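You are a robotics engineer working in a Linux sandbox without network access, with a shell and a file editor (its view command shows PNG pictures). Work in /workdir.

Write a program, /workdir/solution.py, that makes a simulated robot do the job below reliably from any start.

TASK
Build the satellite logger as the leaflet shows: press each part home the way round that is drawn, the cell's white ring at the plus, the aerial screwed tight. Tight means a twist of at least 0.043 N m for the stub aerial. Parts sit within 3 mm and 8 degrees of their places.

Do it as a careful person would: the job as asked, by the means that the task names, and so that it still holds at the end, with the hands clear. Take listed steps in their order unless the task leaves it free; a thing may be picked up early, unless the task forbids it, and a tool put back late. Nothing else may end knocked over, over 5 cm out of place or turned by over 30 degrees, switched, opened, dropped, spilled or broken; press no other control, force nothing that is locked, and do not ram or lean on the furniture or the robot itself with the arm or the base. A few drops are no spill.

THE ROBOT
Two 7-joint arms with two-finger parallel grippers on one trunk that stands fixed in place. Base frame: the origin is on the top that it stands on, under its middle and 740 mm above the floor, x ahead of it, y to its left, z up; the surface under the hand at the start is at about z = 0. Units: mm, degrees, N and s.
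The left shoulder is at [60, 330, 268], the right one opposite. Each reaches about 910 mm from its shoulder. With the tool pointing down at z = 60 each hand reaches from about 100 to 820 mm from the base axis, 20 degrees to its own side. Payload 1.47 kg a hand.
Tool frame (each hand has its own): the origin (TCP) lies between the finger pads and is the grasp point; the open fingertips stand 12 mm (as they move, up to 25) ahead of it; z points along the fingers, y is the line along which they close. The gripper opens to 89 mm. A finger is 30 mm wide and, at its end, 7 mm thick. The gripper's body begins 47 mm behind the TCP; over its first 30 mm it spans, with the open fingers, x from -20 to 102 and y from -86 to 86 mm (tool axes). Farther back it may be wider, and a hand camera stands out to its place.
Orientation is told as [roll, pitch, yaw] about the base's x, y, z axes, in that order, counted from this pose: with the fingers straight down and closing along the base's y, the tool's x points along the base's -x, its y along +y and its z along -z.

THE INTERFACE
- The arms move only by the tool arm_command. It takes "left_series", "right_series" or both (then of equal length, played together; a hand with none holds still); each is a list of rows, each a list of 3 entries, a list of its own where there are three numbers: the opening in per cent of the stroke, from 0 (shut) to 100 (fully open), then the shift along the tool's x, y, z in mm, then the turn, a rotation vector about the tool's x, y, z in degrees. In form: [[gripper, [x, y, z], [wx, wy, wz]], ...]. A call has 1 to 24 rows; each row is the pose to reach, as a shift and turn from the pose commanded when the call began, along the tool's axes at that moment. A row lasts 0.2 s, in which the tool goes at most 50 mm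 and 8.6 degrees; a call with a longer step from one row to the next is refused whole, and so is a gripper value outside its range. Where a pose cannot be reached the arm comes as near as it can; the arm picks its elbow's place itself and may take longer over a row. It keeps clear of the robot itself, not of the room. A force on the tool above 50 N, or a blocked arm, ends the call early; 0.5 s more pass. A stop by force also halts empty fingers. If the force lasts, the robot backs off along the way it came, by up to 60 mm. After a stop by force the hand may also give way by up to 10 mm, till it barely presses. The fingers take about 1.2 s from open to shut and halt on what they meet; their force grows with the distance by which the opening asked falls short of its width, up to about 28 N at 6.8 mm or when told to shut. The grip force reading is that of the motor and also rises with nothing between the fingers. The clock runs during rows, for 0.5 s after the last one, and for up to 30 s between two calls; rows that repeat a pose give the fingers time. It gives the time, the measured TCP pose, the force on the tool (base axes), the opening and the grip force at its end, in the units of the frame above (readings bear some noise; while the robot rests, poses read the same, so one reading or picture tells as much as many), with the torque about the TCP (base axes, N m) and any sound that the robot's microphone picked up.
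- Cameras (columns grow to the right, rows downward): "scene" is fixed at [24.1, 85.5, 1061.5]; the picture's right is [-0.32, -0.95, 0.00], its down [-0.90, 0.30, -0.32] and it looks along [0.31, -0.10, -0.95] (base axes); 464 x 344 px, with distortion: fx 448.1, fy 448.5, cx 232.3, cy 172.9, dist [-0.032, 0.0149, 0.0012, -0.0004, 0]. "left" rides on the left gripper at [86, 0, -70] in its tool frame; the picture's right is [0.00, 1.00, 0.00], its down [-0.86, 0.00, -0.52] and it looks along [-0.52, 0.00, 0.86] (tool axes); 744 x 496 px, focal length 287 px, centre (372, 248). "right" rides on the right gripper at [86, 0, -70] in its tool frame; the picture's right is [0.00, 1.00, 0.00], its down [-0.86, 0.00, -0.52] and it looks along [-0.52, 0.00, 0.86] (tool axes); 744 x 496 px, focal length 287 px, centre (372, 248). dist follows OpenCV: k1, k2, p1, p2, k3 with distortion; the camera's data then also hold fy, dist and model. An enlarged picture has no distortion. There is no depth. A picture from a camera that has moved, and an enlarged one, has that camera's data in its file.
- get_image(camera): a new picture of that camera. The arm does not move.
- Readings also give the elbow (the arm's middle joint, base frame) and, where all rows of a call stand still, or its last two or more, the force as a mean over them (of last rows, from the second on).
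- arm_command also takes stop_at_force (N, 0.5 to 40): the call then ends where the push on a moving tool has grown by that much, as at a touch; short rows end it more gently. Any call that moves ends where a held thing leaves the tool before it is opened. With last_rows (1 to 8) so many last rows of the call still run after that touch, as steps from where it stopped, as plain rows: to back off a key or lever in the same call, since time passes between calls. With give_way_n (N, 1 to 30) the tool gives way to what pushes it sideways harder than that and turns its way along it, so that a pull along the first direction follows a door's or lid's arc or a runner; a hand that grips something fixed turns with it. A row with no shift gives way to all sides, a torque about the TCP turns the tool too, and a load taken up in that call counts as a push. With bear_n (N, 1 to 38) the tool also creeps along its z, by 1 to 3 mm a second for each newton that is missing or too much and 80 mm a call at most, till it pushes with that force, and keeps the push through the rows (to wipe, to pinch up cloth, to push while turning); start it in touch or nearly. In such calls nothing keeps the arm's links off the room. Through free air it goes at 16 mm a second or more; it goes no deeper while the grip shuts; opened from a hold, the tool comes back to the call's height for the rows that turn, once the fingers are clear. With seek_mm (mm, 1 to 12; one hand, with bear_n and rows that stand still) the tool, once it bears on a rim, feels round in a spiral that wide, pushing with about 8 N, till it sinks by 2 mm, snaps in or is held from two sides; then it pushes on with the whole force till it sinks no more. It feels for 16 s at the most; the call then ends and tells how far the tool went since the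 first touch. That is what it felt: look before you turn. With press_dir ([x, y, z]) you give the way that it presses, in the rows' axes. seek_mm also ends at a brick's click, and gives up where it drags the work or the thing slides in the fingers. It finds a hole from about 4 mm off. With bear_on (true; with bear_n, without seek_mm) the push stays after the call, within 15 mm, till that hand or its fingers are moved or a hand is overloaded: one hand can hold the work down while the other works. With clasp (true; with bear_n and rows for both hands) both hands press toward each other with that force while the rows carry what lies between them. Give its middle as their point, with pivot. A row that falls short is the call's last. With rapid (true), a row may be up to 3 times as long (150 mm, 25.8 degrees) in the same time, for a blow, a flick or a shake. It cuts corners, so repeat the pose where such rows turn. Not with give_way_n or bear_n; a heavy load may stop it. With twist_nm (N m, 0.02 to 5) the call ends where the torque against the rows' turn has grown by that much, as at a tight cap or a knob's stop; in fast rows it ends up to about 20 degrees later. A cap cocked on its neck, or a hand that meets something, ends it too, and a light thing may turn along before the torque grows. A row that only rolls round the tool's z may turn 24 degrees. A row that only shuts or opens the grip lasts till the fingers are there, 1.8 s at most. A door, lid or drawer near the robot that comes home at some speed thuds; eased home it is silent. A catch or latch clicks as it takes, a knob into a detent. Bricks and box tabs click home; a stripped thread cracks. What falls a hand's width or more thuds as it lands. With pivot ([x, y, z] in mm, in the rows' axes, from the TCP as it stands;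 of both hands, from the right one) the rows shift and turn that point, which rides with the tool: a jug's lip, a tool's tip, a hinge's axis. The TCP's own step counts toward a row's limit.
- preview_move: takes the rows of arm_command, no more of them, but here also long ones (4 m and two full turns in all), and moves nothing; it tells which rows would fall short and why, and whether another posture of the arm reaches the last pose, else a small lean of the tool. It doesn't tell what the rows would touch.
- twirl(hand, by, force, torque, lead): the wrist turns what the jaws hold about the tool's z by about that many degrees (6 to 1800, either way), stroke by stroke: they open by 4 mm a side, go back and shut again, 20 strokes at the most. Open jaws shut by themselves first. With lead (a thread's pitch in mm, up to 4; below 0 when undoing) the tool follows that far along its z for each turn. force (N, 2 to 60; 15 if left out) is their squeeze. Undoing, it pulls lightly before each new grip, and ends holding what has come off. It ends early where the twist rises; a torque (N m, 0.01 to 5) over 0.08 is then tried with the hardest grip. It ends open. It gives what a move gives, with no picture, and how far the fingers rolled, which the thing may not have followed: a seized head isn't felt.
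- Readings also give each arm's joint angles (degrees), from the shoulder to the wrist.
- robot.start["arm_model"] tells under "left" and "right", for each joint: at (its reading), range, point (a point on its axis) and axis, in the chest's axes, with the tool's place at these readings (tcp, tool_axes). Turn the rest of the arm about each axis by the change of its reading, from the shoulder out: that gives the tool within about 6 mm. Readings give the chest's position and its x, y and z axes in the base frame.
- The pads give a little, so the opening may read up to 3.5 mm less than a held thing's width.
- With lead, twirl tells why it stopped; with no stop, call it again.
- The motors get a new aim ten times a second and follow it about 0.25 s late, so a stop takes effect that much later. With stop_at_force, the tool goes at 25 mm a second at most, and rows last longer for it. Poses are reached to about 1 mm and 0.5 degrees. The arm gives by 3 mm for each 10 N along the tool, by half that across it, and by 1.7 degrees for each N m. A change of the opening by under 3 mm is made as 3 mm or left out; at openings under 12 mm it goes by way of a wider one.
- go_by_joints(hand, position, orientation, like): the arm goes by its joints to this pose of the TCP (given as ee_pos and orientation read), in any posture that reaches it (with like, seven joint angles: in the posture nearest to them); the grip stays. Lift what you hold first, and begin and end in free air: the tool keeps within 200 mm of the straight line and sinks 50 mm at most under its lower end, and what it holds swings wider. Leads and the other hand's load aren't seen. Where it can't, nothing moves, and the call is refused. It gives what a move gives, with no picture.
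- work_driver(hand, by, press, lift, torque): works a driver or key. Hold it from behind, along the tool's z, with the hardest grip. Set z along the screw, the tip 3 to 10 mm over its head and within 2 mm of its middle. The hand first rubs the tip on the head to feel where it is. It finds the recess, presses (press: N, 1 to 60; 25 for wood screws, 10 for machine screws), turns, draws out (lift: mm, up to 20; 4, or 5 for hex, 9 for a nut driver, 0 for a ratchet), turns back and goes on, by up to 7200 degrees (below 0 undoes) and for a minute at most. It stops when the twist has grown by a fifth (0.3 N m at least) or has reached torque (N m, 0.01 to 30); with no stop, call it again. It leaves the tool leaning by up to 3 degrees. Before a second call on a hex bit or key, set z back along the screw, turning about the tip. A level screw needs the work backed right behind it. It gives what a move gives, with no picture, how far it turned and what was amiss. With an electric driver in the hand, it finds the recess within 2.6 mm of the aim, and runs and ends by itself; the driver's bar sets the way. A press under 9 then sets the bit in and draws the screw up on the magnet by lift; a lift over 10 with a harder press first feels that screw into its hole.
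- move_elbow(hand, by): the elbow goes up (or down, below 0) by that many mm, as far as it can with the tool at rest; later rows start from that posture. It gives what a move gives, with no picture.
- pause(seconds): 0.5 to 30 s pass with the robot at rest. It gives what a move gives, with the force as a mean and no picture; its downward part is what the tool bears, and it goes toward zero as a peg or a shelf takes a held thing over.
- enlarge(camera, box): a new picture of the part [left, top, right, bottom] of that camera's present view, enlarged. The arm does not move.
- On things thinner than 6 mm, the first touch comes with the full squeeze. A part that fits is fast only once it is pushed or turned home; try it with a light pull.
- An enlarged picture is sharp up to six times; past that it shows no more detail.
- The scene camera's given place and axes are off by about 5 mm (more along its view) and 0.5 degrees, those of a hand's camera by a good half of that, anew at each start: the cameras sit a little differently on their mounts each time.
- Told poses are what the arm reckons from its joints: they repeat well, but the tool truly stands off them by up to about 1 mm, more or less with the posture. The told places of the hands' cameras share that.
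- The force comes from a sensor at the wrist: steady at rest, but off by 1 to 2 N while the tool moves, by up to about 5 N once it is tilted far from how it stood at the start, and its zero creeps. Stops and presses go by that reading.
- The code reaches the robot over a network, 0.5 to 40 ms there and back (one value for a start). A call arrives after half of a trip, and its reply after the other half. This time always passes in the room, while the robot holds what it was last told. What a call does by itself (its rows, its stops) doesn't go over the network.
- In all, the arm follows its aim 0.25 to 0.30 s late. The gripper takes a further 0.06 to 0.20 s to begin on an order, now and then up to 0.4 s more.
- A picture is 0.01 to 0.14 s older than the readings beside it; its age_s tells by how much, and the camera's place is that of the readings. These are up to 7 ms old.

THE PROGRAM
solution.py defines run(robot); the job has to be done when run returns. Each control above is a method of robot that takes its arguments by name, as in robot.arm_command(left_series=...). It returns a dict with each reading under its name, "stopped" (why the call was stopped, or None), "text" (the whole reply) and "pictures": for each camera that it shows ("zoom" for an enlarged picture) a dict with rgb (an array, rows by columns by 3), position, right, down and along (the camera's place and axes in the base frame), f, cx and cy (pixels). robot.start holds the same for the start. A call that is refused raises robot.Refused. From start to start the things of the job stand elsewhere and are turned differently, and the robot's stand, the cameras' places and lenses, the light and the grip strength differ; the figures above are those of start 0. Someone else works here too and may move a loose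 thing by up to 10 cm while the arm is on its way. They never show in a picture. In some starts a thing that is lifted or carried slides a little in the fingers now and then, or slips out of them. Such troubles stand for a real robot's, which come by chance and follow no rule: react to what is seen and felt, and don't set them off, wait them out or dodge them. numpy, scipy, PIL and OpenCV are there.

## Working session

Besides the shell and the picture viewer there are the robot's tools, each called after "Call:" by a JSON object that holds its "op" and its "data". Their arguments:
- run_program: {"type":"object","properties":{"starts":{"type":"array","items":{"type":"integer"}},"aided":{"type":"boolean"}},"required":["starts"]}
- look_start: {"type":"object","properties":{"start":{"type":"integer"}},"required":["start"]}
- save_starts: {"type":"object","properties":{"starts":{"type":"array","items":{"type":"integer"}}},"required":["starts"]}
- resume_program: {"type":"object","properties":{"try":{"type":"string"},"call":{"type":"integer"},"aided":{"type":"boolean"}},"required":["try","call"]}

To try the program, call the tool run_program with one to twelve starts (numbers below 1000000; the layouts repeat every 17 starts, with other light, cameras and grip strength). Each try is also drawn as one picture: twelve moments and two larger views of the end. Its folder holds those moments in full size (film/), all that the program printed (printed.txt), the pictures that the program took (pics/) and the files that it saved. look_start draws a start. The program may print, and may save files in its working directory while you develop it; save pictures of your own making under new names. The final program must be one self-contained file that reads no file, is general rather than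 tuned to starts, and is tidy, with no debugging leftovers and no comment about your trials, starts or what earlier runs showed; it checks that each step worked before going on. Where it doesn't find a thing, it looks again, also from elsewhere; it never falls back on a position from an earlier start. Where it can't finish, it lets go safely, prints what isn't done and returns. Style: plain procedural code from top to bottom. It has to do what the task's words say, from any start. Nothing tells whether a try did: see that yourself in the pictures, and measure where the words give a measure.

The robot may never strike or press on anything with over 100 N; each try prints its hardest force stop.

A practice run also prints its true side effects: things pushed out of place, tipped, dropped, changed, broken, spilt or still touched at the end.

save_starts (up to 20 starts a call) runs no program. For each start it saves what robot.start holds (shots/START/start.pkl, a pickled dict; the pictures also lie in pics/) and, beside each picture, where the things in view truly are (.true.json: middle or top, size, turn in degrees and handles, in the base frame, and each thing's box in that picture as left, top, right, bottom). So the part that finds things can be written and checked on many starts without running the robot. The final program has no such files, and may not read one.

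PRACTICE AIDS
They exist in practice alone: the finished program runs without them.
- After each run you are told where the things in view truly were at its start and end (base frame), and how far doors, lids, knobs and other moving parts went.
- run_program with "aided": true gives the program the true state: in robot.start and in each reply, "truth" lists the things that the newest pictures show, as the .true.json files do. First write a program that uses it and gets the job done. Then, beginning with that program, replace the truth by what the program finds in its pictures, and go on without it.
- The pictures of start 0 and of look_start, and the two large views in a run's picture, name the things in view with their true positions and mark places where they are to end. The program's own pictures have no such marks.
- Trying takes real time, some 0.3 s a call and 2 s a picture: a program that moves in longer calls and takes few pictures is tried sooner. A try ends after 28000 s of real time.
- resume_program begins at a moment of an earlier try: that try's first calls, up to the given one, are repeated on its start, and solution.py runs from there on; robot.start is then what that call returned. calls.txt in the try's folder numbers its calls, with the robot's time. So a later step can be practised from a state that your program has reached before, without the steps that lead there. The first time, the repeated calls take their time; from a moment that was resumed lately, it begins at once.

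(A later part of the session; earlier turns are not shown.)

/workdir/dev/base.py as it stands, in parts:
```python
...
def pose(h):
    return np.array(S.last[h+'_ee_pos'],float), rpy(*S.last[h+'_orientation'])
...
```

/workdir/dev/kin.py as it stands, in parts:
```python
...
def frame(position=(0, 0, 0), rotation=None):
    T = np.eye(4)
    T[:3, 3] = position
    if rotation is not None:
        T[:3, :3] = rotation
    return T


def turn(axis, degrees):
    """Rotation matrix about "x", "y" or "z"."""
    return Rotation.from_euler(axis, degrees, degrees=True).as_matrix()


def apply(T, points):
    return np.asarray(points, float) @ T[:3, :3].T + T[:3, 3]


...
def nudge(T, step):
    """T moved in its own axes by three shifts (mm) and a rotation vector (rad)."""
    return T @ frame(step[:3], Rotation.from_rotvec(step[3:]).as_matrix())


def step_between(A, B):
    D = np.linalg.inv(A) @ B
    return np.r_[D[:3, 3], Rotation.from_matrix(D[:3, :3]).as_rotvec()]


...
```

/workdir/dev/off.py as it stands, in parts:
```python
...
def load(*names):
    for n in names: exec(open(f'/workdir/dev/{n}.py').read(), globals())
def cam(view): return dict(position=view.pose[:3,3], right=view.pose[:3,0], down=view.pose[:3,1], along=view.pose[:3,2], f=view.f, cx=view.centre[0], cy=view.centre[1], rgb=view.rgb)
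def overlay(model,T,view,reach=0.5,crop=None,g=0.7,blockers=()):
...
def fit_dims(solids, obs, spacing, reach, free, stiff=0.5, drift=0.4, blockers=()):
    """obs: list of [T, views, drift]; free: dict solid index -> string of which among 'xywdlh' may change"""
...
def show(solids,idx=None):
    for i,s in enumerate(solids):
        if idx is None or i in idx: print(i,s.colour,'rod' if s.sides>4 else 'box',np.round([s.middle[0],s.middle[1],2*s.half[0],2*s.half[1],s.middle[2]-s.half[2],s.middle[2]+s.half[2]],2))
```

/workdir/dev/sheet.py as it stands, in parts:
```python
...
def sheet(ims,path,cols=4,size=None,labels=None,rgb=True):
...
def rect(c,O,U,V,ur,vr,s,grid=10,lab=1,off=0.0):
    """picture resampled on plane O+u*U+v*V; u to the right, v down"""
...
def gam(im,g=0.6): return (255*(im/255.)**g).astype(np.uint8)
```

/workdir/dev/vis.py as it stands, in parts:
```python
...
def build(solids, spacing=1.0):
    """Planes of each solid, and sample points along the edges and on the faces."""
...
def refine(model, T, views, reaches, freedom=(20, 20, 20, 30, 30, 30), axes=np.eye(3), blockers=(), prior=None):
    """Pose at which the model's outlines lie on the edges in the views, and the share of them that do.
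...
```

```bash
cd /workdir && cat dev/mot0.py dev/t5.py dev/vis.py dev/off.py dev/sheet.py; cat tmp/c1.py
```

```text
def row(start, T, grip):
    step = step_between(start, T)
    return [float(grip), step[:3].tolist(), np.degrees(step[3:]).tolist()]


def follow(hand, poses, stride=45.0, **options):
    path, last = [], tool(hand)
    for T in poses:
        step = step_between(last, T)
        count = int(max(np.linalg.norm(step[:3]) / stride, np.degrees(np.linalg.norm(step[3:])) / 7.5)) + 1
        path += [nudge(last, step * (k + 1) / count) for k in range(count)]
        last = T
    for first in range(0, len(path), 20):
        rows = [row(tool(hand), T, W.grip[hand]) for T in path[first:first + 20]]
        reply = call("arm_command", **{hand + "_series": rows}, **options)
        if reply["stopped"]:
            return reply["stopped"]
    return None


def lean_and_yaw(T):
    lean = Rotation.align_vectors([T[:3, 2]], [[0, 0, -1]])[0]
    x = lean.inv().apply(T[:3, 0])
    return lean.as_rotvec(), np.degrees(np.arctan2(-x[1], -x[0]))


def across(hand, A, wrist_a, B, wrist_b):
    """Poses on the straight line from A to B, turning the way round that the wrist joint allows."""
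    (lean_a, yaw_a), (lean_b, yaw_b) = lean_and_yaw(A), lean_and_yaw(B)
    yaw_a -= bearing(hand, A[:3, 3])
    yaw_b -= bearing(hand, B[:3, 3])
    yaw_b += 360 * round((yaw_a + SIDE[hand] * (wrist_b - wrist_a) - yaw_b) / 360)
    count = int(max(np.linalg.norm(B[:3, 3] - A[:3, 3]) / 40, np.hypot(yaw_b - yaw_a, np.degrees(np.linalg.norm(lean_b - lean_a))) / 6)) + 1
    poses = []
    for t in np.linspace(0, 1, count + 1)[1:]:
        position = A[:3, 3] + t * (B[:3, 3] - A[:3, 3])
        lean = Rotation.from_rotvec(lean_a + t * (lean_b - lean_a)).as_matrix()
        poses.append(frame(position, lean @ turn("z", yaw_a + t * (yaw_b - yaw_a) + bearing(hand, position)) @ DOWN))
    return poses


def go(hand, T):
    return follow(hand, across(hand, tool(hand), joints(hand)[6], T, posture(hand, T)[6]))


CAMERA = frame([86, 0, -70], np.array([[0, -0.8562, -0.5166], [1, 0, 0], [0, -0.5166, 0.8562]]))


def shoot(hand, point=None, half=45):
    if point is None:
        p = call("get_image", camera=hand)["pictures"][hand]
    else:
        x, y, z = apply(np.linalg.inv(tool(hand) @ CAMERA), point)
        h = np.clip(half * 287.3 / z, 42, 248)
        left = np.clip(372 + 287.3 * x / z - 1.5 * h, 0, 744 - 3 * h)
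        top = np.clip(248 + 287.3 * y / z - h, 0, 496 - 2 * h)
        p = call("enlarge", camera=hand, box=[int(left), int(top), int(left + 3 * h), int(top + 2 * h)])["pictures"]["zoom"]
    p = dict(p); p['hand'] = hand; p['tool'] = tool(hand); p['width'] = W.readings[hand + '_width']
    return p
def gj(h,T):
    t=W.readings['t']; q=posture(h,T); q0=joints(h)
    o=Rotation.from_matrix(T[:3,:3]@DOWN).as_euler('xyz',degrees=True)
    r=call('go_by_joints',hand=h,position=T[:3,3].tolist(),orientation=o.tolist(),like=q.tolist())
    print('gj',r['stopped'],'dt %.1f maxdq %.0f'%(r['t']-t,np.abs(q-q0).max()),np.round(joints(h)-q,1),np.round(tool(h)[:3,3]-T[:3,3],1),np.round(q))
def run(robot):
    W.robot=robot; W.readings=dict(robot.start); W.grip={'left':40,'right':40}
    gj('left',pointing_down([290,380,300],90))
    h='right'
    for T in (pointing_down([300,-250,160],150),frame([250,-330,150],turn('y',25)@turn('z',180)@DOWN),pointing_down([300,-100,150],10)):
        gj(h,T)
        for k in range(2):
            follow(h,[shifted(T,[0,0,-50])],stride=10); print('  down',joints(h),np.round(tool(h)[:3,3]-T[:3,3],1),W.readings[h+'_elbow'])
            follow(h,[T],stride=2.6); print('  up',joints(h),np.round(tool(h)[:3,3]-T[:3,3],1))
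        r=call('move_elbow',hand=h,by=100); print('  elbow',joints(h),np.round(tool(h)[:3,3]-T[:3,3],1))
        for k in range(3):
            G=shifted(T,[3*k,-2*k,-20]); s=''
            follow(h,[G])
            for i in range(5):
                e=G[:3,3]-tool(h)[:3,3]; s+=' %.1f'%np.linalg.norm(e)
                follow(h,[frame(tool(h)[:3,3]+e*(1,0.6,0.3)[k],tool(h)[:3,:3])])
            print('  fine',s)
        gj(h,shifted(T,[0,0,-10]))
        gj(h,shifted(T,[1,0,-10]))


# ---------------------------------------------------------------- solid models

def box(colour, x, y, width, depth, low, high, sides=4):
    return SimpleNamespace(colour=colour, sides=sides, middle=np.array([x, y, (low + high) / 2]),
                           half=np.array([width, depth, high - low]) / 2)


def rod(colour, x, y, diameter, low, high):
    return box(colour, x, y, diameter, diameter, low, high, sides=20)


def outline_of(solid):
    """Corners of a solid's cross-section and the outward normals of its sides."""
    if solid.sides == 4:
        corners = np.array([[1.0, -1], [1, 1], [-1, 1], [-1, -1]])
    else:
        angles = np.arange(solid.sides) * 2 * np.pi / solid.sides
        corners = np.c_[np.cos(angles), np.sin(angles)]
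    corners = corners * solid.half[:2]
    runs = np.roll(corners, -1, axis=0) - corners
    normals = np.c_[runs[:, 1], -runs[:, 0], 0 * runs[:, 0]] / np.linalg.norm(runs, axis=1)[:, None]
    return np.c_[corners, 0 * corners[:, 0]], normals


def spread(length, spacing):
    count = max(1, int(round(length / spacing)))
    return (np.arange(count) + 0.5) / count


def build(solids, spacing=1.0):
    """Planes of each solid, and sample points along the edges and on the faces."""
    up = np.array([0, 0, 1.0])
    planes, edges, faces = [], [], []
    for index, solid in enumerate(solids):
        corners, normals = outline_of(solid)
        lift = solid.half[2] * up
        normal = np.vstack([normals, up, -up])
        offset = np.r_[(normals * corners).sum(1), lift[2], lift[2]] + normal @ solid.middle
        planes.append((normal, offset - 0.01))
        for k, (a, n) in enumerate(zip(corners + solid.middle, normals)):
            run = corners[(k + 1) % solid.sides] - corners[k]
            length = np.linalg.norm(run)
            for t in spread(length, spacing):
                edges += [np.r_[a + t * run + s * lift, run / length, n, s * up, index] for s in (1, -1)]
            if lift[2] > 0.5:
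                edges += [np.r_[a + (2 * t - 1) * lift, up, n, normals[k - 1], index] for t in spread(2 * lift[2], spacing)]
                along, upward = spread(length, 2 * spacing), spread(2 * lift[2], 2 * spacing)
                area = length * 2 * lift[2] / len(along) / len(upward)
                faces += [np.r_[a + s * run + (2 * t - 1) * lift, n, area, index] for s in along for t in upward]
        xs, ys = (2 * spread(2 * half, 2 * spacing) - 1 for half in solid.half[:2])
        area = 4 * solid.half[0] * solid.half[1] / len(xs) / len(ys)
        faces += [np.r_[solid.middle + solid.half * (x, y, s), s * up, area, index]
                  for x in xs for y in ys for s in (1, -1) if solid.sides == 4 or np.hypot(x, y) < 1]
    model = SimpleNamespace(solids=solids, planes=planes, edges=np.array(edges), faces=np.array(faces))
    model.faces = model.faces[~hidden(model, model.faces[:, :3], model.faces[:, :3] + 0.3 * model.faces[:, 3:6])]
    model.hull = model.edges[ConvexHull(model.edges[:, :3]).vertices, :3]
    return model


def hidden(model, points, eye):
    """Which of the points a solid of the model hides from the eye."""
    result = np.zeros(len(points), bool)
    for normal, offset in model.planes:
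        rate = (eye - points) @ normal.T
        rate[np.abs(rate) < 1e-9] = 1e-9
        t = (offset - points @ normal.T) / rate
        enter = np.where(rate < 0, t, 0).max(1).clip(0)
        result |= np.where(rate > 0, t, 1).min(1).clip(None, 1) > enter
    return result


# ---------------------------------------------------------------- pictures

def project(view, points):
    """Array positions (column, row) and depths of points in the base frame."""
    local = (points - view.pose[:3, 3]) @ view.pose[:3, :3]
    depth = np.maximum(local[..., 2], 1e-3)
    return view.f * local[..., :2] / depth[..., None] + view.centre, depth


def inside(view, pixels, margin=0):
    rows, columns = view.rgb.shape[:2]
    return (pixels >= margin).all(-1) & (pixels[..., 0] <= columns - 1 - margin) & (pixels[..., 1] <= rows - 1 - margin)


def sample(image, pixels, mode=cv2.INTER_LINEAR):
    return cv2.remap(image, pixels.astype(np.float32), None, mode, borderMode=cv2.BORDER_REPLICATE)


def edge_offsets(model, T, view, reach, blockers):
    """How far the picture's edges lie from the outlines of the model's solids, in mm across the view."""
    eye = apply(np.linalg.inv(T), view.pose[:3, 3])
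    sight = eye - model.edges[:, :3]
    facing = (sight * model.edges[:, 6:9]).sum(1) > 0
    edges = model.edges[facing != ((sight * model.edges[:, 9:12]).sum(1) > 0)]
    pixels, depth = project(view, apply(T, edges[:, :3]))
    edges = edges[inside(view, pixels, 3 + reach * np.median(view.f / depth))]
    normals = np.cross(edges[:, 3:6], eye - edges[:, :3])
    normals /= np.linalg.norm(normals, axis=1)[:, None]
    normals *= np.sign((normals * (edges[:, 6:9] + edges[:, 9:12])).sum(1))[:, None]
    points = apply(T, edges[:, :3])
    seen = ~hidden(model, edges[:, :3], eye)
    for other, pose in view.blockers + blockers:
        back = np.linalg.inv(pose)
        seen &= ~hidden(other, apply(back, points), apply(back, view.pose[:3, 3]))
    if not seen.any():
        return None
    edges, points, normals = edges[seen], points[seen], normals[seen] @ T[:3, :3].T
    steps = np.linspace(-1.25, 1.25, 31) * reach
    pixels = project(view, points[:, None] + steps[:, None] * normals[:, None])[0]
    way = pixels[:, -1:] - pixels[:, :1]
    way /= np.linalg.norm(way, axis=2, keepdims=True)
    slope = sample(view.slopes[0], pixels) * way[..., :1] + sample(view.slopes[1], pixels) * way[..., 1:]
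    shade = np.array([SHADE.get(model.solids[int(k)].colour, 0) for k in edges[:, 12]])[:, None]
    strength = np.where(shade == 0, np.sqrt((slope ** 2).mean(2)), (-shade * slope.mean(2)).clip(0))
    left, peak, right = strength[:, :-2], strength[:, 1:-1], strength[:, 2:]
    merit = np.sqrt(peak) * ((peak > left) & (peak >= right)) * np.exp(-(steps[1:-1] / reach) ** 2)
    rows, best = np.arange(len(edges)), merit.argmax(1)
    left, peak, right = left[rows, best], peak[rows, best], right[rows, best]
    fine = (right - left) / np.maximum(2 * (2 * peak - left - right), 1e-6)
    offsets = steps[1:-1][best] + fine.clip(-0.5, 0.5) * (steps[1] - steps[0])
    weights = (merit.max(1) > 0) * peak ** 2 / (peak ** 2 + 9)
    return SimpleNamespace(edges=edges, points=points, normals=normals, offsets=offsets, weights=weights)


def moved(T, step, axes):
    """T shifted, and turned about its own origin, along the given axes."""
    return frame(T[:3, 3] + axes @ step[:3], Rotation.from_rotvec(axes @ step[3:6]).as_matrix() @ T[:3, :3])


def refine(model, T, views, reaches, freedom=(20, 20, 20, 30, 30, 30), axes=np.eye(3), blockers=(), prior=None):
    """Pose at which the model's outlines lie on the edges in the views, and the share of them that do.

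    freedom is how far (mm, degrees) the pose is expected to differ from the prior along the axes.
    Each of several views may also shift a little by itself, as the arm's readings do.
    """
    prior = T if prior is None else prior
    stiffness = 1 / np.r_[freedom[:3], np.radians(freedom[3:]), np.full(3 * len(views), 0.4 if len(views) > 1 else 1e-3)] ** 2
    drift, share = np.zeros((len(views), 3)), 0.0
    for reach in reaches:
        blocks, offsets, weights = [], [], []
        for k, view in enumerate(views):
            found = edge_offsets(model, shifted(T, drift[k]), view, reach, list(blockers))
            if found:
                block = np.zeros((len(found.offsets), len(stiffness)))
                block[:, :3] = found.normals @ axes
                block[:, 3:6] = np.cross(found.points - T[:3, 3], found.normals) @ axes
                block[:, 6 + 3 * k:9 + 3 * k] = found.normals
                blocks.append(block)
                offsets.append(found.offsets)
                weights.append(found.weights)
        if not blocks:
            return T, 0.0
        J, offsets, weights = np.vstack(blocks), np.concatenate(offsets), np.concatenate(weights)
        spin = Rotation.from_matrix(T[:3, :3] @ prior[:3, :3].T).as_rotvec()
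        so_far = np.r_[(T[:3, 3] - prior[:3, 3]) @ axes, spin @ axes, drift.ravel()]
        step = np.zeros(len(stiffness))
        for width in (0.7, 0.5, 0.35, 0.25, 0.25):
            w = weights / (1 + ((offsets - J @ step) / (width * reach)) ** 2) ** 2 / max(0.4, reach / 2) ** 2
            step = np.linalg.solve((J.T * w) @ J + np.diag(stiffness), (J.T * w) @ offsets - stiffness * so_far)
        T, drift = moved(T, step, axes), drift + step[6:].reshape(-1, 3)
        share = float(np.mean(weights * (np.abs(offsets - J @ step) < 0.4 * reach)))
    return T, share


SHADE = {"white": 1, "silk": 1, "black": -1}


def make_view(picture, correction=np.eye(4), blockers=()):
    axes = np.c_[picture["right"], picture["down"], picture["along"]]
    told = frame(picture["position"], Rotation.from_matrix(axes).as_matrix())
    smooth = cv2.GaussianBlur(picture["rgb"].astype(np.float32), (0, 0), 0.9)
    return SimpleNamespace(rgb=picture["rgb"], f=picture["f"], centre=np.array([picture["cx"], picture["cy"]]) - 0.5,
                           told=told, pose=told @ correction, blockers=list(blockers),
                           slopes=[cv2.Sobel(smooth, -1, dx, 1 - dx, scale=1 / 8) for dx in (1, 0)])
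import sys; sys.path.insert(0,'/workdir/dev')
import pickle, time
from scipy.spatial import ConvexHull
from sheet import sheet, rect, gam
np.set_printoptions(suppress=True, precision=2, linewidth=170)
def load(*names):
    for n in names: exec(open(f'/workdir/dev/{n}.py').read(), globals())
def cam(view): return dict(position=view.pose[:3,3], right=view.pose[:3,0], down=view.pose[:3,1], along=view.pose[:3,2], f=view.f, cx=view.centre[0], cy=view.centre[1], rgb=view.rgb)
def overlay(model,T,view,reach=0.5,crop=None,g=0.7,blockers=()):
    im=gam(view.rgb,g).copy(); f=edge_offsets(model,T,view,reach,list(blockers))
    s=1
    if crop:
        c,d=project(view,T[:3,3]+T[:3,:3]@model.hull.mean(0)); r=crop*view.f/d; s=200/r
        M=np.array([[s,0,200-s*c[0]],[0,s,200-s*c[1]]]); im=cv2.warpAffine(im,M,(400,400),flags=cv2.INTER_CUBIC)
    if f:
        px=project(view,f.points)[0]
        if crop: px=px*s+M[:,2]
        for p,o,w in zip(px,f.offsets,f.weights):
            cv2.circle(im,(int(p[0]*16),int(p[1]*16)),16,(0,255,0) if w>0.4 and abs(o)<0.2 else (255,0,0),-1,cv2.LINE_AA,4)
    return im
def fit_dims(solids, obs, spacing, reach, free, stiff=0.5, drift=0.4, blockers=()):
    """obs: list of [T, views, drift]; free: dict solid index -> string of which among 'xywdlh' may change"""
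    model=build(solids,spacing); P=6*len(solids); H=np.eye(P)/stiff**2; g=np.zeros(P)
    mask=np.array([c in free.get(i,'') for i in range(len(solids)) for c in 'xywdlh'])
    res=[]
    for ob in obs:
        T,views=ob[0],ob[1]; n=6+3*len(views); rows=[];o=[];w=[]
        if len(ob)<3: ob.append(np.zeros((len(views),3)))
        for k,v in enumerate(views):
            f=edge_offsets(model,shifted(T,ob[2][k]),v,reach,list(blockers))
            if not f: continue
            B=np.zeros((len(f.offsets),n+P)); B[:,:3]=f.normals; B[:,3:6]=np.cross(f.points-T[:3,3],f.normals); B[:,6+3*k:9+3*k]=f.normals
            nl=f.normals@T[:3,:3]
            for r,(e,m) in enumerate(zip(f.edges,nl)):
                i=int(e[12]); s=solids[i]; a=(e[:3]-s.middle)/s.half
                B[r,n+6*i:n+6*i+6]=[m[0],m[1],m[0]*a[0]/2,m[1]*a[1]/2,m[2]*(1-a[2])/2,m[2]*(1+a[2])/2]
                if s.half[2]<0.3: B[r,n+6*i+4:n+6*i+6]=[0,m[2]]
                if s.sides>4: B[r,n+6*i+2]+=B[r,n+6*i+3]; B[r,n+6*i+3]=0
            rows.append(B);o.append(f.offsets);w.append(f.weights)
        if not rows: continue
        B=np.vstack(rows); B[:,n:]*=mask; o=np.concatenate(o); w=np.concatenate(w)/(1+(o/(0.45*reach))**2)**2/0.3**2
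        A=(B.T*w)@B; b=(B.T*w)@o
        A[:n,:n]+=np.diag(np.r_[[1e-3]*6,[1/drift**2 if len(views)>1 else 1e6]*(n-6)]); b[6:n]-=ob[2].ravel()/drift**2
        Ai=np.linalg.inv(A[:n,:n]); H+=A[n:,n:]-A[n:,:n]@Ai@A[:n,n:]; g+=b[n:]-A[n:,:n]@Ai@b[:n]
        res.append((ob,Ai,A[:n,n:],b[:n]))
    d=np.linalg.solve(H,g)
    for ob,Ai,C,b in res:
        st=Ai@(b-C@d); ob[0]=moved(ob[0],st,np.eye(3)); ob[2]=ob[2]+st[6:].reshape(-1,3)
    for s,e in zip(solids,d.reshape(-1,6)):
        if s.half[2]<0.3: e[4]=e[5]
        if s.sides>4: e[3]=e[2]
        s.middle=s.middle+[e[0],e[1],(e[4]+e[5])/2]; s.half=s.half+[e[2]/2,e[3]/2,(e[5]-e[4])/2]
    return np.abs(d).max()
def show(solids,idx=None):
    for i,s in enumerate(solids):
        if idx is None or i in idx: print(i,s.colour,'rod' if s.sides>4 else 'box',np.round([s.middle[0],s.middle[1],2*s.half[0],2*s.half[1],s.middle[2]-s.half[2],s.middle[2]+s.half[2]],2))
import cv2,numpy as np
def sheet(ims,path,cols=4,size=None,labels=None,rgb=True):
    out=[]
    for i,im in enumerate(ims):
        im=np.ascontiguousarray(im)
        if im.ndim==2: im=np.dstack([im]*3)
        if rgb: im=np.ascontiguousarray(im[...,::-1])
        if size: im=cv2.resize(im,size,interpolation=cv2.INTER_AREA)
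        if labels: cv2.putText(im,str(labels[i]),(3,14),0,0.45,(0,255,255),1)
        out.append(im)
    while len(out)%cols: out.append(np.zeros_like(out[0]))
    cv2.imwrite(path,np.vstack([np.hstack(out[i:i+cols]) for i in range(0,len(out),cols)]))
def proj(c,P):
    d=np.asarray(P,float)-c['position']; z=d@c['along']
    return np.stack([c['cx']+c['f']*(d@c['right'])/z, c['cy']+c['f']*(d@c['down'])/z],-1)
def rect(c,O,U,V,ur,vr,s,grid=10,lab=1,off=0.0):
    """picture resampled on plane O+u*U+v*V; u to the right, v down"""
    u=np.arange(ur[0],ur[1],1/s); v=np.arange(vr[0],vr[1],1/s)
    P=np.asarray(O,float)+u[None,:,None]*np.asarray(U,float)+v[:,None,None]*np.asarray(V,float)
    q=(proj(c,P)-off).astype(np.float32)
    im=cv2.remap(c['rgb'],q[...,0],q[...,1],cv2.INTER_LINEAR).copy()
    if grid:
        o=im.copy()
        for a in np.arange(np.ceil(ur[0]/grid)*grid,ur[1],grid):
            x=int(round((a-ur[0])*s)); cv2.line(o,(x,0),(x,im.shape[0]),(255,255,0) if a else (255,0,0),1)
        for a in np.arange(np.ceil(vr[0]/grid)*grid,vr[1],grid):
            y=int(round((a-vr[0])*s)); cv2.line(o,(0,y),(im.shape[1],y),(255,255,0) if a else (255,0,0),1)
        im=cv2.addWeighted(im,0.7,o,0.3,0)
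        for a in np.arange(np.ceil(ur[0]/grid/lab)*grid*lab,ur[1],grid*lab):
            cv2.putText(im,'%g'%a,(int((a-ur[0])*s)+1,im.shape[0]-3),0,0.35,(255,255,255),1)
        for a in np.arange(np.ceil(vr[0]/grid/lab)*grid*lab,vr[1],grid*lab):
            cv2.putText(im,'%g'%a,(1,int((a-vr[0])*s)-1),0,0.35,(255,255,255),1)
    return im
def gam(im,g=0.6): return (255*(im/255.)**g).astype(np.uint8)
exec(open('dev/off.py').read()); load('kin','vis')
o=pickle.load(open('runs/005_start0/carr.pkl','rb'))
c=pickle.load(open('runs/007_start0/cal.pkl','rb'))
pics=[x[1] for x in o[1:]]+[x[2] for x in c if x[0]=='left']
# silk outlines: centre x, y, w, d (rough)
silk={'controller':(-86,26,24,56),'receiver':(-32,24,31,37),'sensor':(21,13,21,25),'radio':(69,7,25,35),'memory':(-86,-45,27,33),'display':(-23,-41,39.5,37.5),'encoder':(34,-43,25,33),'charger':(86,-47,23,28)}
sock={'controller':(10.5,47),'receiver':(25,10.5),'sensor':(17,10.5),'radio':(10.5,27),'memory':(22.5,10.5),'display':(30.5,10.5),'encoder':(10.5,22.5),'charger':(20,10.5)}
S=[]
for n,(x,y,w,d) in silk.items():
    S+=[box('silk',x+s*w/2,y,0.6,d,-0.03,0.03) for s in (-1,1)]+[box('silk',x,y+s*d/2,w,0.6,-0.03,0.03) for s in (-1,1)]
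for n,(x,y,w,d) in silk.items(): S.append(box('white',x,y,*sock[n],0,9))
S+=[box('green',-116,68,22,13,0,9),box('green',-68,68,22,13,0,9),box('navy',0,0,260,160,-1.6,-0.03)]
m=build(S,2.0)
T0=frame([308,-68,25],turn('z',-90))
views=[make_view(p) for p in pics]
# coarse search by silk brightness
obs=[]
pts=m.faces[(m.faces[:,7]<32)&(m.faces[:,5]>0),:3]
for v in views:
    g=v.rgb.astype(np.float32).mean(2); sc=v.f/project(v,T0[:3,3])[1]
    r=cv2.GaussianBlur(np.clip(g-cv2.GaussianBlur(g,(0,0),2*sc),0,40),(0,0),0.7*sc); best=(-1,None)
    for dx in np.arange(-8,8.1,1):
      for dy in np.arange(-8,8.1,1):
        for dz in (-4,-2,0,2,4):
            T=shifted(T0,[dx,dy,dz]); px=project(v,apply(T,pts))[0]; k=inside(v,px)
            s=sample(r,px[k][None]).mean()
            if s>best[0]: best=(s,T)
    T,sh=refine(m,best[1],[v],(3,2,2,1.5,1,1),freedom=(5,5,5,1,1,1)); print(np.round(step_between(T0,T)*[1,1,1,57,57,57],1),round(sh,2),end=';')
    obs.append([T,[v]])
pickle.dump((S,obs),open('tmp/c1.pkl','wb'))
sheet([overlay(m,obs[k][0],views[k]) for k in (0,2,15,17)],'tmp/a.png',2)
```

```bash
cd /workdir && sed -i '1a import numpy as np, cv2' dev/off.py && time python3 tmp/c1.py
```

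```text
[-1.1 -2.2  0.5  0.3 -0.2 -0.1] 0.73;[-0.3  1.8  1.8 -0.4 -0.2 -0.3] 0.42;[-0.6  1.8  1.4 -0.1 -0.7 -0.1] 0.64;[ 2.8  2.2  3.4 -0.1  1.   0.3] 0.87;[-0.9  2.   4.6  0.9 -0.5 -0.4] 0.98;[-4.4  2.   5.4 -1.  -0.3 -0.4] 0.87;[ 2.8 -1.9  6.5 -0.3  0.3  0.1] 0.79;[-0.6 -9.5  3.   0.2  0.7  0.2] 0.41;[-4.5 -5.4  4.2  0.1 -0.8 -0. ] 0.6;[ 3.2  1.6  3.9 -0.5  1.3  0.1] 0.65;[-0.9  0.1  4.8  0.7  0.4 -0.1] 0.65;[-4.2  4.7  4.9 -0.8 -0.9 -0.7] 0.94;[ 3.4  1.1  5.9 -0.1  0.3  0.5] 0.76;[-6.4 -3.6  1.2  0.7 -0.1 -0.2] 0.25;[ 2.6  5.7  5.1 -0.   0.2 -0.2] 0.32;[-1.1  0.   0.4  0.2 -0.4 -0.2] 0.78;[-0.9  1.9  2.9  0.2 -0.4 -0.2] 0.84;[-0.8  2.   0.3  0.5 -0.1 -0.2] 0.71;[ 1.1  2.9  2.8  0.5 -0.  -0.2] 0.84;[ 1.3  3.3  1.4  0.8  0.3 -0.1] 0.68;[1.2 3.3 1.6 1.3 0.5 0. ] 0.74;[ 0.7 -0.5  0.8  0.1 -0.6 -0.1] 0.67;[-0.8  0.1  4.1 -0.2 -1.  -0.2] 0.84;
real	0m4.889s
user	0m4.346s
sys	0m0.685s
```

View /workdir/start0/pics/000_scene.png

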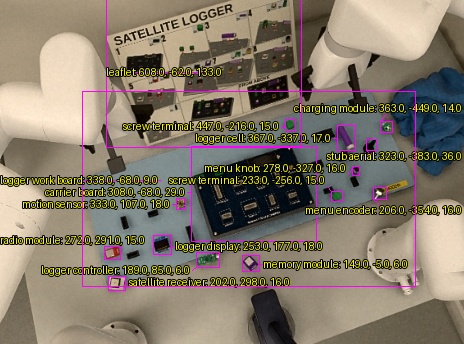

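View /workdir/tmp/a.png

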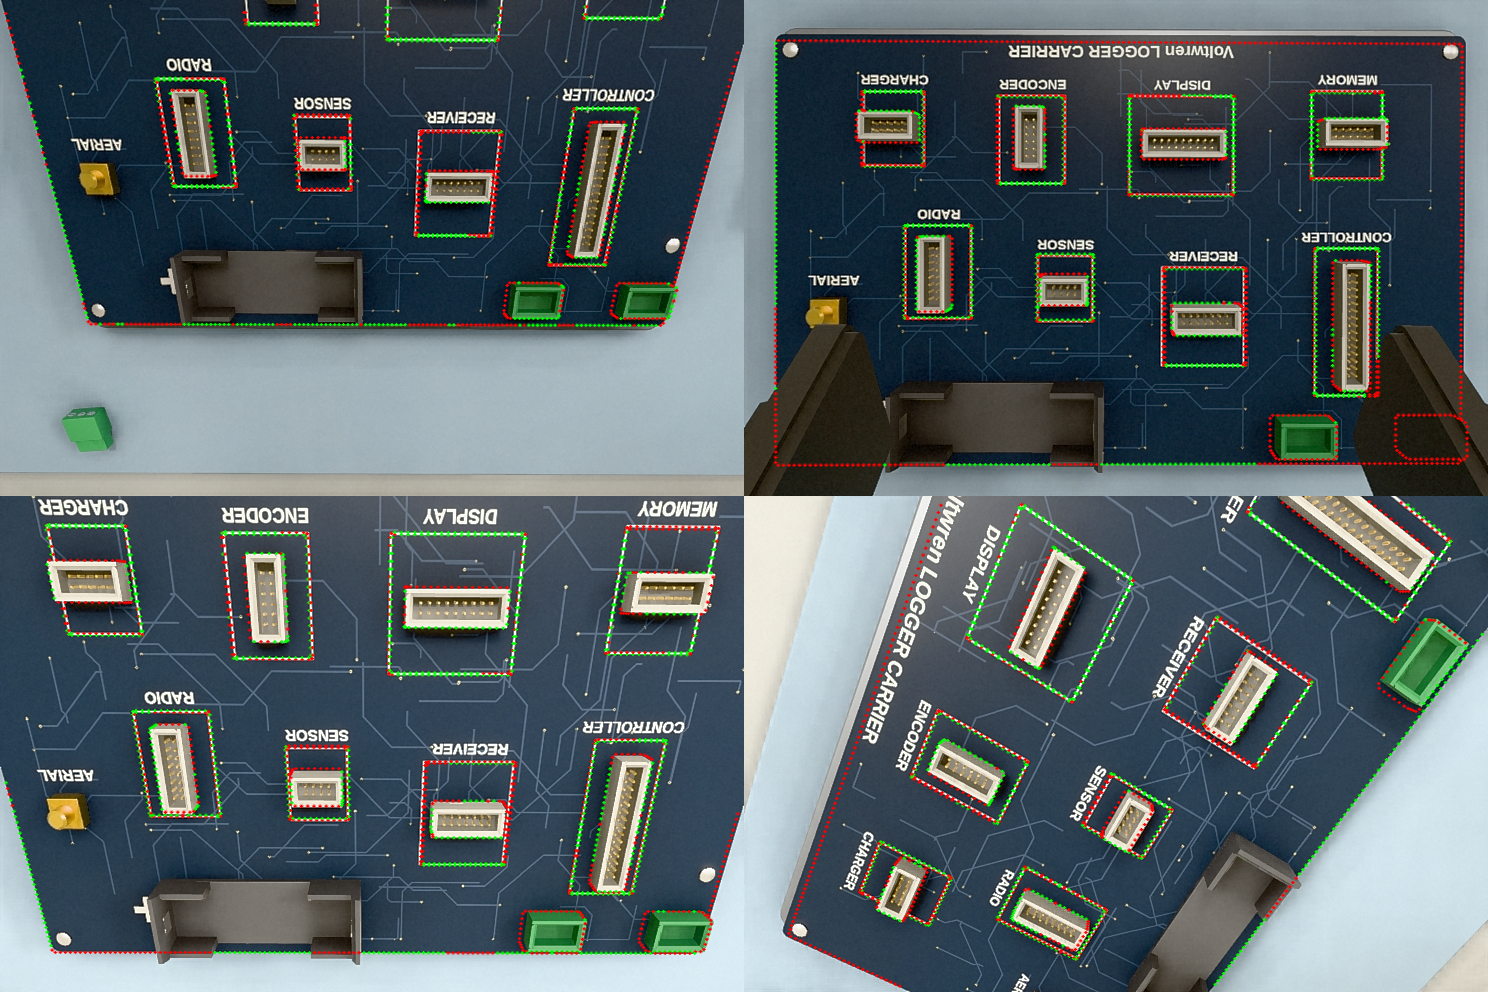

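```bash
cd /workdir && cat > tmp/c2.py <<'EOF'
exec(open('dev/off.py').read()); load('kin','vis')
S,obs=pickle.load(open('tmp/c1.pkl','rb'))
keep=[k for k in range(len(obs)) if k not in (7,13,14)]
obs=[obs[k] for k in keep]
free={}
for i in range(32):
    free[i]='xw' if (i%4)<2 else 'yd'
for i in range(32,42): free[i]='xywdh'
free[42]='wd'
S[42]=box('navy',0,0,260,164,-1.6,-0.03)
for it,r in enumerate((2,2,1.5,1.5,1,1,1,0.8,0.8,0.8,0.6,0.6,0.6,0.6)):
    d=fit_dims(S,obs,2.0,r,free)
    # keep silk lengths consistent
    for g in range(8):
        a,b,c,e=S[4*g:4*g+4]
        for s in (a,b): s.middle[1]=(c.middle[1]+e.middle[1])/2; s.half[1]=(e.middle[1]-c.middle[1])/2
        for s in (c,e): s.middle[0]=(a.middle[0]+b.middle[0])/2; s.half[0]=(b.middle[0]-a.middle[0])/2
    print(round(d,2),end=' ')
print()
for g in range(8):
    a,b,c,e=S[4*g:4*g+4]; print(np.round([c.middle[0],a.middle[1],2*c.half[0],2*a.half[1],2*a.half[0],2*b.half[0],2*c.half[1],2*e.half[1]],2))
show(S,range(32,43))
pickle.dump((S,obs),open('tmp/c2.pkl','wb'))
# hand-eye with scale
from scipy.optimize import least_squares
def res(x):
    X=nudge(np.eye(4),x[:6]); C=nudge(frame([308,-68,25],turn('z',-90)),x[6:12]); out=[]
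    for ob in obs:
        v=ob[1][0]; M=np.linalg.inv(v.pose)@ob[0]; M[:3,3]*=x[12]
        out.append(step_between(C,v.told@X@M)*[1,1,1,100,100,100])
    return np.concatenate(out)
r=least_squares(res,np.r_[np.zeros(12),1],loss='soft_l1',f_scale=0.5); print(r.x*np.r_[1,1,1,57,57,57,1,1,1,57,57,57,100]); print(res(r.x).reshape(-1,6))
m=build(S,2.0)
sheet([overlay(m,obs[k][0],obs[k][1][0]) for k in (0,2,4,12)],'tmp/a.png',2)
EOF
time python3 tmp/c2.py
```

```text
0.79 1.1 0.41 0.45 0.43 0.45 0.45 0.39 0.4 0.39 0.32 0.32 0.32 0.32 
[-83.99  25.52  23.29  55.01   0.75   0.76   0.74   0.8 ]
[-30.67  23.47  30.43  36.62   0.75   0.82   0.77   0.79]
[20.6  13.26 20.21 24.34  0.81  0.79  0.77  0.8 ]
[67.73  7.1  24.28 34.52  0.81  0.83  0.77  0.84]
[-83.91 -44.15  26.31  32.41   0.68   0.74   0.83   0.77]
[-22.47 -40.05  38.63  36.58   0.68   0.73   0.7    0.74]
[ 32.88 -42.08  24.27  32.5    0.73   0.71   0.71   0.72]
[ 84.07 -46.1   22.24  27.31   0.89   0.68   0.73   0.79]
32 white box [-84.05  25.59   9.66  45.35   0.     9.31]
33 white box [-30.74  23.58  24.51   9.72   0.     9.28]
34 white box [20.5  13.31 16.63  9.75  0.    9.46]
35 white box [67.66  7.18  9.65 27.22  0.    9.53]
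36 white box [-83.99 -44.09  21.87   9.65   0.     9.6 ]
37 white box [-22.55 -40.02  29.71   9.65   0.     9.45]
38 white box [ 32.8  -42.04   9.67  22.     0.     9.33]
39 white box [ 84.03 -46.13  19.19   9.65   0.     9.59]
40 green box [-114.71   66.59   19.89   13.17    0.      9.3 ]
41 green box [-67.65  66.56  19.98  12.91   0.     9.39]
42 navy box [  0.     0.   255.92 161.71  -1.6   -0.03]
[-2.09 -0.74  5.07 -0.21  0.15 -0.14  0.9   0.97  5.82 -0.07  0.02  0.06 97.75]
[[-0.23 -0.03  0.22  0.04 -0.06 -0.06]
 [ 0.07 -0.1  -0.14  0.98 -0.34 -0.02]
 [ 0.14  0.07  0.02 -0.18 -0.12 -0.03]
 [ 0.09  0.33  0.07  0.07 -0.03 -0.04]
 [-0.05  0.03  0.1  -0.03 -0.03 -0.05]
 [-0.11  0.16  0.25  0.05 -0.19 -0.04]
 [ 0.08  0.2   0.04  0.41  0.28 -0.08]
 [ 0.27 -4.88  2.2   4.13  2.17  1.22]
 [ 0.18 -2.24  0.02 -0.14  0.01  0.05]
 [-0.03 -5.02 -0.29 -0.16  0.05 -0.25]
 [-0.11  0.15 -0.17 -0.18 -0.24 -0.03]
 [ 0.06  0.31 -0.19  0.08  0.25  0.08]
 [-0.15 -0.15  0.07 -0.05 -0.09 -0.03]
 [-0.    0.   -0.29  0.    0.02 -0.  ]
 [-0.21 -0.19 -0.   -0.14  0.08 -0.04]
 [ 0.09 -0.09 -0.18 -0.15  0.04 -0.06]
 [ 0.16  0.27 -0.08 -0.75  0.05 -0.03]
 [ 0.2   0.27  0.01 -0.27 -0.03  0.  ]
 [-0.11  0.3  -0.06  0.08 -0.14  0.05]
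 [-0.43  0.18  0.04  0.07 -0.03  0.07]]
real	0m7.770s
user	0m12.792s
sys	0m0.623s
```

```bash
cd /workdir && cat > tmp/c3.py <<'EOF'
exec(open('dev/off.py').read()); load('kin','vis')
ims=[]
for s in (0,1,2,4,7,10,14,16):
    D=pickle.load(open(f'runs/010_start{s}/data.pkl','rb'))
    t=[x for x in D['things'] if 'carrier' in x['name']][0] if isinstance(D['things'],list) else None
    if t is None: print(D['things'].keys()); t=[v for k,v in D['things'].items() if 'carrier' in str(k)][0]
    print(s,t,type(D['cal'][0]))
    p=D['cal'][0]; p=p if isinstance(p,dict) else p[-1]
    R=turn('z',t['yaw']); O=np.r_[t['centre'][:2],30]
    ims.append(rect(p,O,R[:,0],-R[:,1],(-140,140),(-95,95),1.8,grid=0))
sheet(ims,'tmp/a.png',3)
EOF
python3 tmp/c3.py
```

```text
0 {'name': 'carrier board', 'centre': [308.0, -68.0, 29.0], 'size': [264.0, 170.0, 43.0], 'yaw': -90.0, 'tilt': 0, 'foot_top_z': [8.0, 51.0]} <class 'dict'>
1 {'name': 'carrier board', 'centre': [308.0, 32.0, 29.0], 'size': [264.0, 170.0, 43.0], 'yaw': -90.0, 'tilt': 0, 'foot_top_z': [8.0, 51.0]} <class 'dict'>
2 {'name': 'carrier board', 'centre': [347.0, 23.0, 29.0], 'size': [264.0, 170.0, 43.0], 'yaw': 7.0, 'tilt': 0, 'foot_top_z': [8.0, 51.0]} <class 'dict'>
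4 {'name': 'carrier board', 'centre': [358.0, -22.0, 29.0], 'size': [264.0, 170.0, 43.0], 'yaw': 176.0, 'tilt': 0, 'foot_top_z': [8.0, 51.0]} <class 'dict'>
7 {'name': 'carrier board', 'centre': [308.0, -168.0, 29.0], 'size': [264.0, 170.0, 43.0], 'yaw': -90.0, 'tilt': 0, 'foot_top_z': [8.0, 51.0]} <class 'dict'>
10 {'name': 'carrier board', 'centre': [308.0, -18.0, 29.0], 'size': [264.0, 170.0, 43.0], 'yaw': -90.0, 'tilt': 0, 'foot_top_z': [8.0, 51.0]} <class 'dict'>
14 {'name': 'carrier board', 'centre': [308.0, -168.0, 29.0], 'size': [264.0, 170.0, 43.0], 'yaw': -90.0, 'tilt': 0, 'foot_top_z': [8.0, 51.0]} <class 'dict'>
16 {'name': 'carrier board', 'centre': [349.0, 72.0, 29.0], 'size': [264.0, 170.0, 43.0], 'yaw': -2.0, 'tilt': 0, 'foot_top_z': [8.0, 51.0]} <class 'dict'>
```

View /workdir/tmp/a.png

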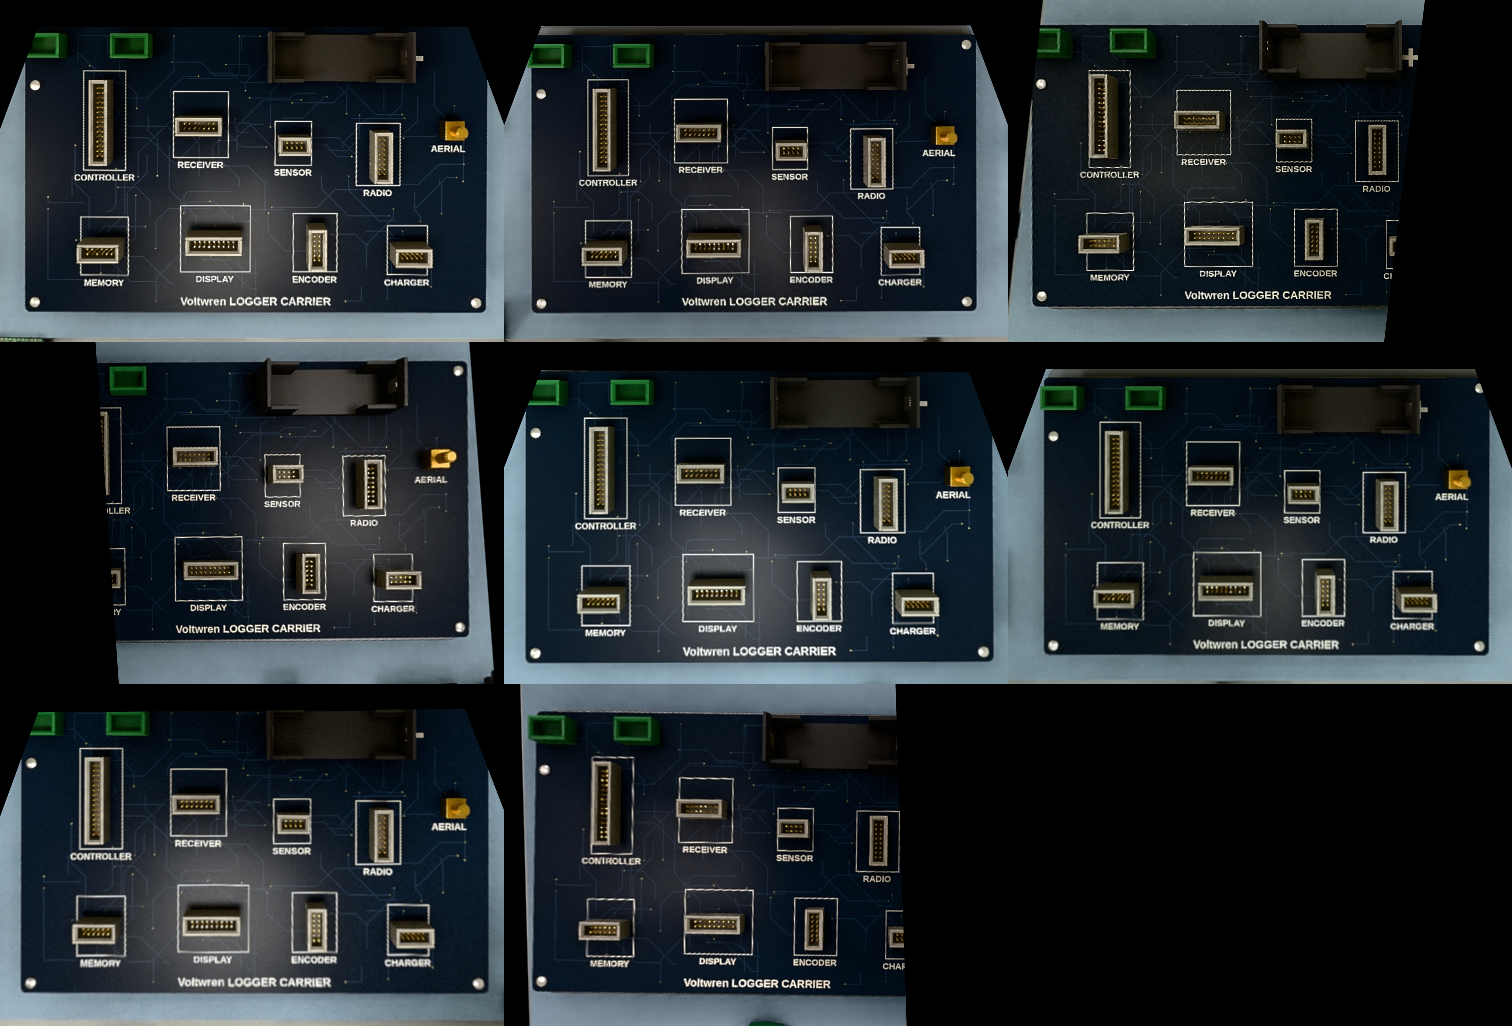

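```bash
cd /workdir && cat > tmp/c4.py <<'EOF'
exec(open('dev/off.py').read()); load('kin','vis')
S0,obs=pickle.load(open('tmp/c2.pkl','rb'))
obs=[o for k,o in enumerate(obs) if k not in (7,8,9)]
P={'controller':(-82,25,21,52,9.4,44.2),'receiver':(-30,23,28,34,23.8,9.4),'sensor':(20,13,18,22,16.2,9.4),'radio':(66,7,22,32,9.4,26.4),'memory':(-82,-43,24,30,21.3,9.4),'display':(-22,-39,36,34,28.9,9.4),'encoder':(32,-41,22,30,9.4,21.3),'charger':(82,-45,20,25,18.7,9.4)}
S=[]
for x,y,w,d,a,b in P.values():
    w+=1.7;d+=1.7
    S+=[box('silk',x+s*w/2,y,0.7,d,-0.03,0.03) for s in (-1,1)]+[box('silk',x,y+s*d/2,w,0.7,-0.03,0.03) for s in (-1,1)]
for x,y,w,d,a,b in P.values(): S.append(box('white',x,y,a,b,0,9.1))
S+=[box('green',-112,65,19.5,12.7,0,9.1),box('green',-66,65,19.5,12.7,0,9.1),box('navy',0,0,250,158,-1.6,-0.03)]
m=build(S,2.0)
for ob in obs:
    v=ob[1][0]; M=np.linalg.inv(v.pose)@ob[0]; M[:3,3]*=0.976
    ob[0],sh=refine(m,v.pose@M,[v],(1.5,1,1,0.6,0.6)); print(round(sh,2),end=' ')
for it in range(6): fit_dims(S,obs,2.0,0.6,{**{i:'wdh' for i in range(32,40)},40:'xywdh',41:'xywdh',42:'wd'})
print(); show(S,range(32,43))
pickle.dump((S,obs),open('tmp/c4.pkl','wb'))
from scipy.optimize import least_squares
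def res(x):
    X=nudge(np.eye(4),x[:6]); C=nudge(frame([308,-68,25],turn('z',-90)),x[6:12]); out=[]
    for ob in obs:
        v=ob[1][0]; M=np.linalg.inv(v.pose)@ob[0]; M[:3,3]*=x[12]
        out.append(step_between(C,v.told@X@M)*[1,1,1,100,100,100])
    return np.concatenate(out)
r=least_squares(res,np.r_[np.zeros(12),1],loss='soft_l1',f_scale=0.5); print(r.x*np.r_[1,1,1,57,57,57,1,1,1,57,57,57,100]); print(res(r.x).reshape(-1,6).std(0))
for k,ob in enumerate(obs): print(k,apply(np.linalg.inv(ob[0]),ob[1][0].pose[:3,3]),round(ob[1][0].f))
ims=[]
for k in range(len(obs)):
    T=obs[k][0]; ims.append(rect(cam(obs[k][1][0]),apply(T,[0,0,20]),T[:3,0],-T[:3,1],(-10,125),(-90,0),3.2,grid=0))
sheet([gam(i) for i in ims],'tmp/a.png',4,labels=range(99))
EOF
python3 tmp/c4.py
```

```text
0.86 0.38 0.77 0.98 0.97 0.97 0.82 0.95 0.98 0.86 0.95 0.87 0.94 0.85 0.96 0.85 0.93 
32 white box [-82.    25.     9.38  44.17   0.     9.27]
33 white box [-30.    23.    23.91   9.41   0.     9.32]
34 white box [20.   13.   16.24  9.52  0.    9.24]
35 white box [66.    7.    9.48 26.55  0.    9.12]
36 white box [-82.   -43.    21.32   9.32   0.     9.44]
37 white box [-22.   -39.    28.99   9.39   0.     9.3 ]
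38 white box [ 32.   -41.     9.49  21.48   0.     8.97]
39 white box [ 82.   -45.    18.76   9.42   0.     9.29]
40 green box [-111.93   65.05   19.41   12.82    0.      9.05]
41 green box [-66.03  64.98  19.48  12.58   0.     9.25]
42 navy box [  0.     0.   249.76 157.79  -1.6   -0.03]
[ -2.22  -0.82   4.84  -0.26   0.19  -0.15   0.92   0.98   6.1   -0.04   0.01   0.09 100.11]
[0.12 0.17 0.14 0.3  0.14 0.04]
0 [  0.63   7.8  233.96] 542
1 [  3.17 -15.29 217.4 ] 287
2 [  2.4  -17.95 217.01] 599
3 [-81.01 -73.07 133.34] 858
4 [  1.06 -73.35 132.54] 855
5 [ 84.33 -73.67 132.75] 858
6 [-80.61   0.96 132.38] 862
7 [  82.9  -132.84  106.98] 1140
8 [-81.6  -58.89 108.02] 1155
9 [  1.91 -44.48 223.32] 657
10 [  1.58 -74.59 153.41] 814
11 [-38.14 -24.26 223.01] 657
12 [-63.77 -39.3  153.29] 814
13 [-53.04   5.3  206.88] 630
14 [-52.86   5.75 206.89] 969
15 [ 39.1  -21.36 223.4 ] 657
16 [ 64.67 -37.56 153.21] 814
```

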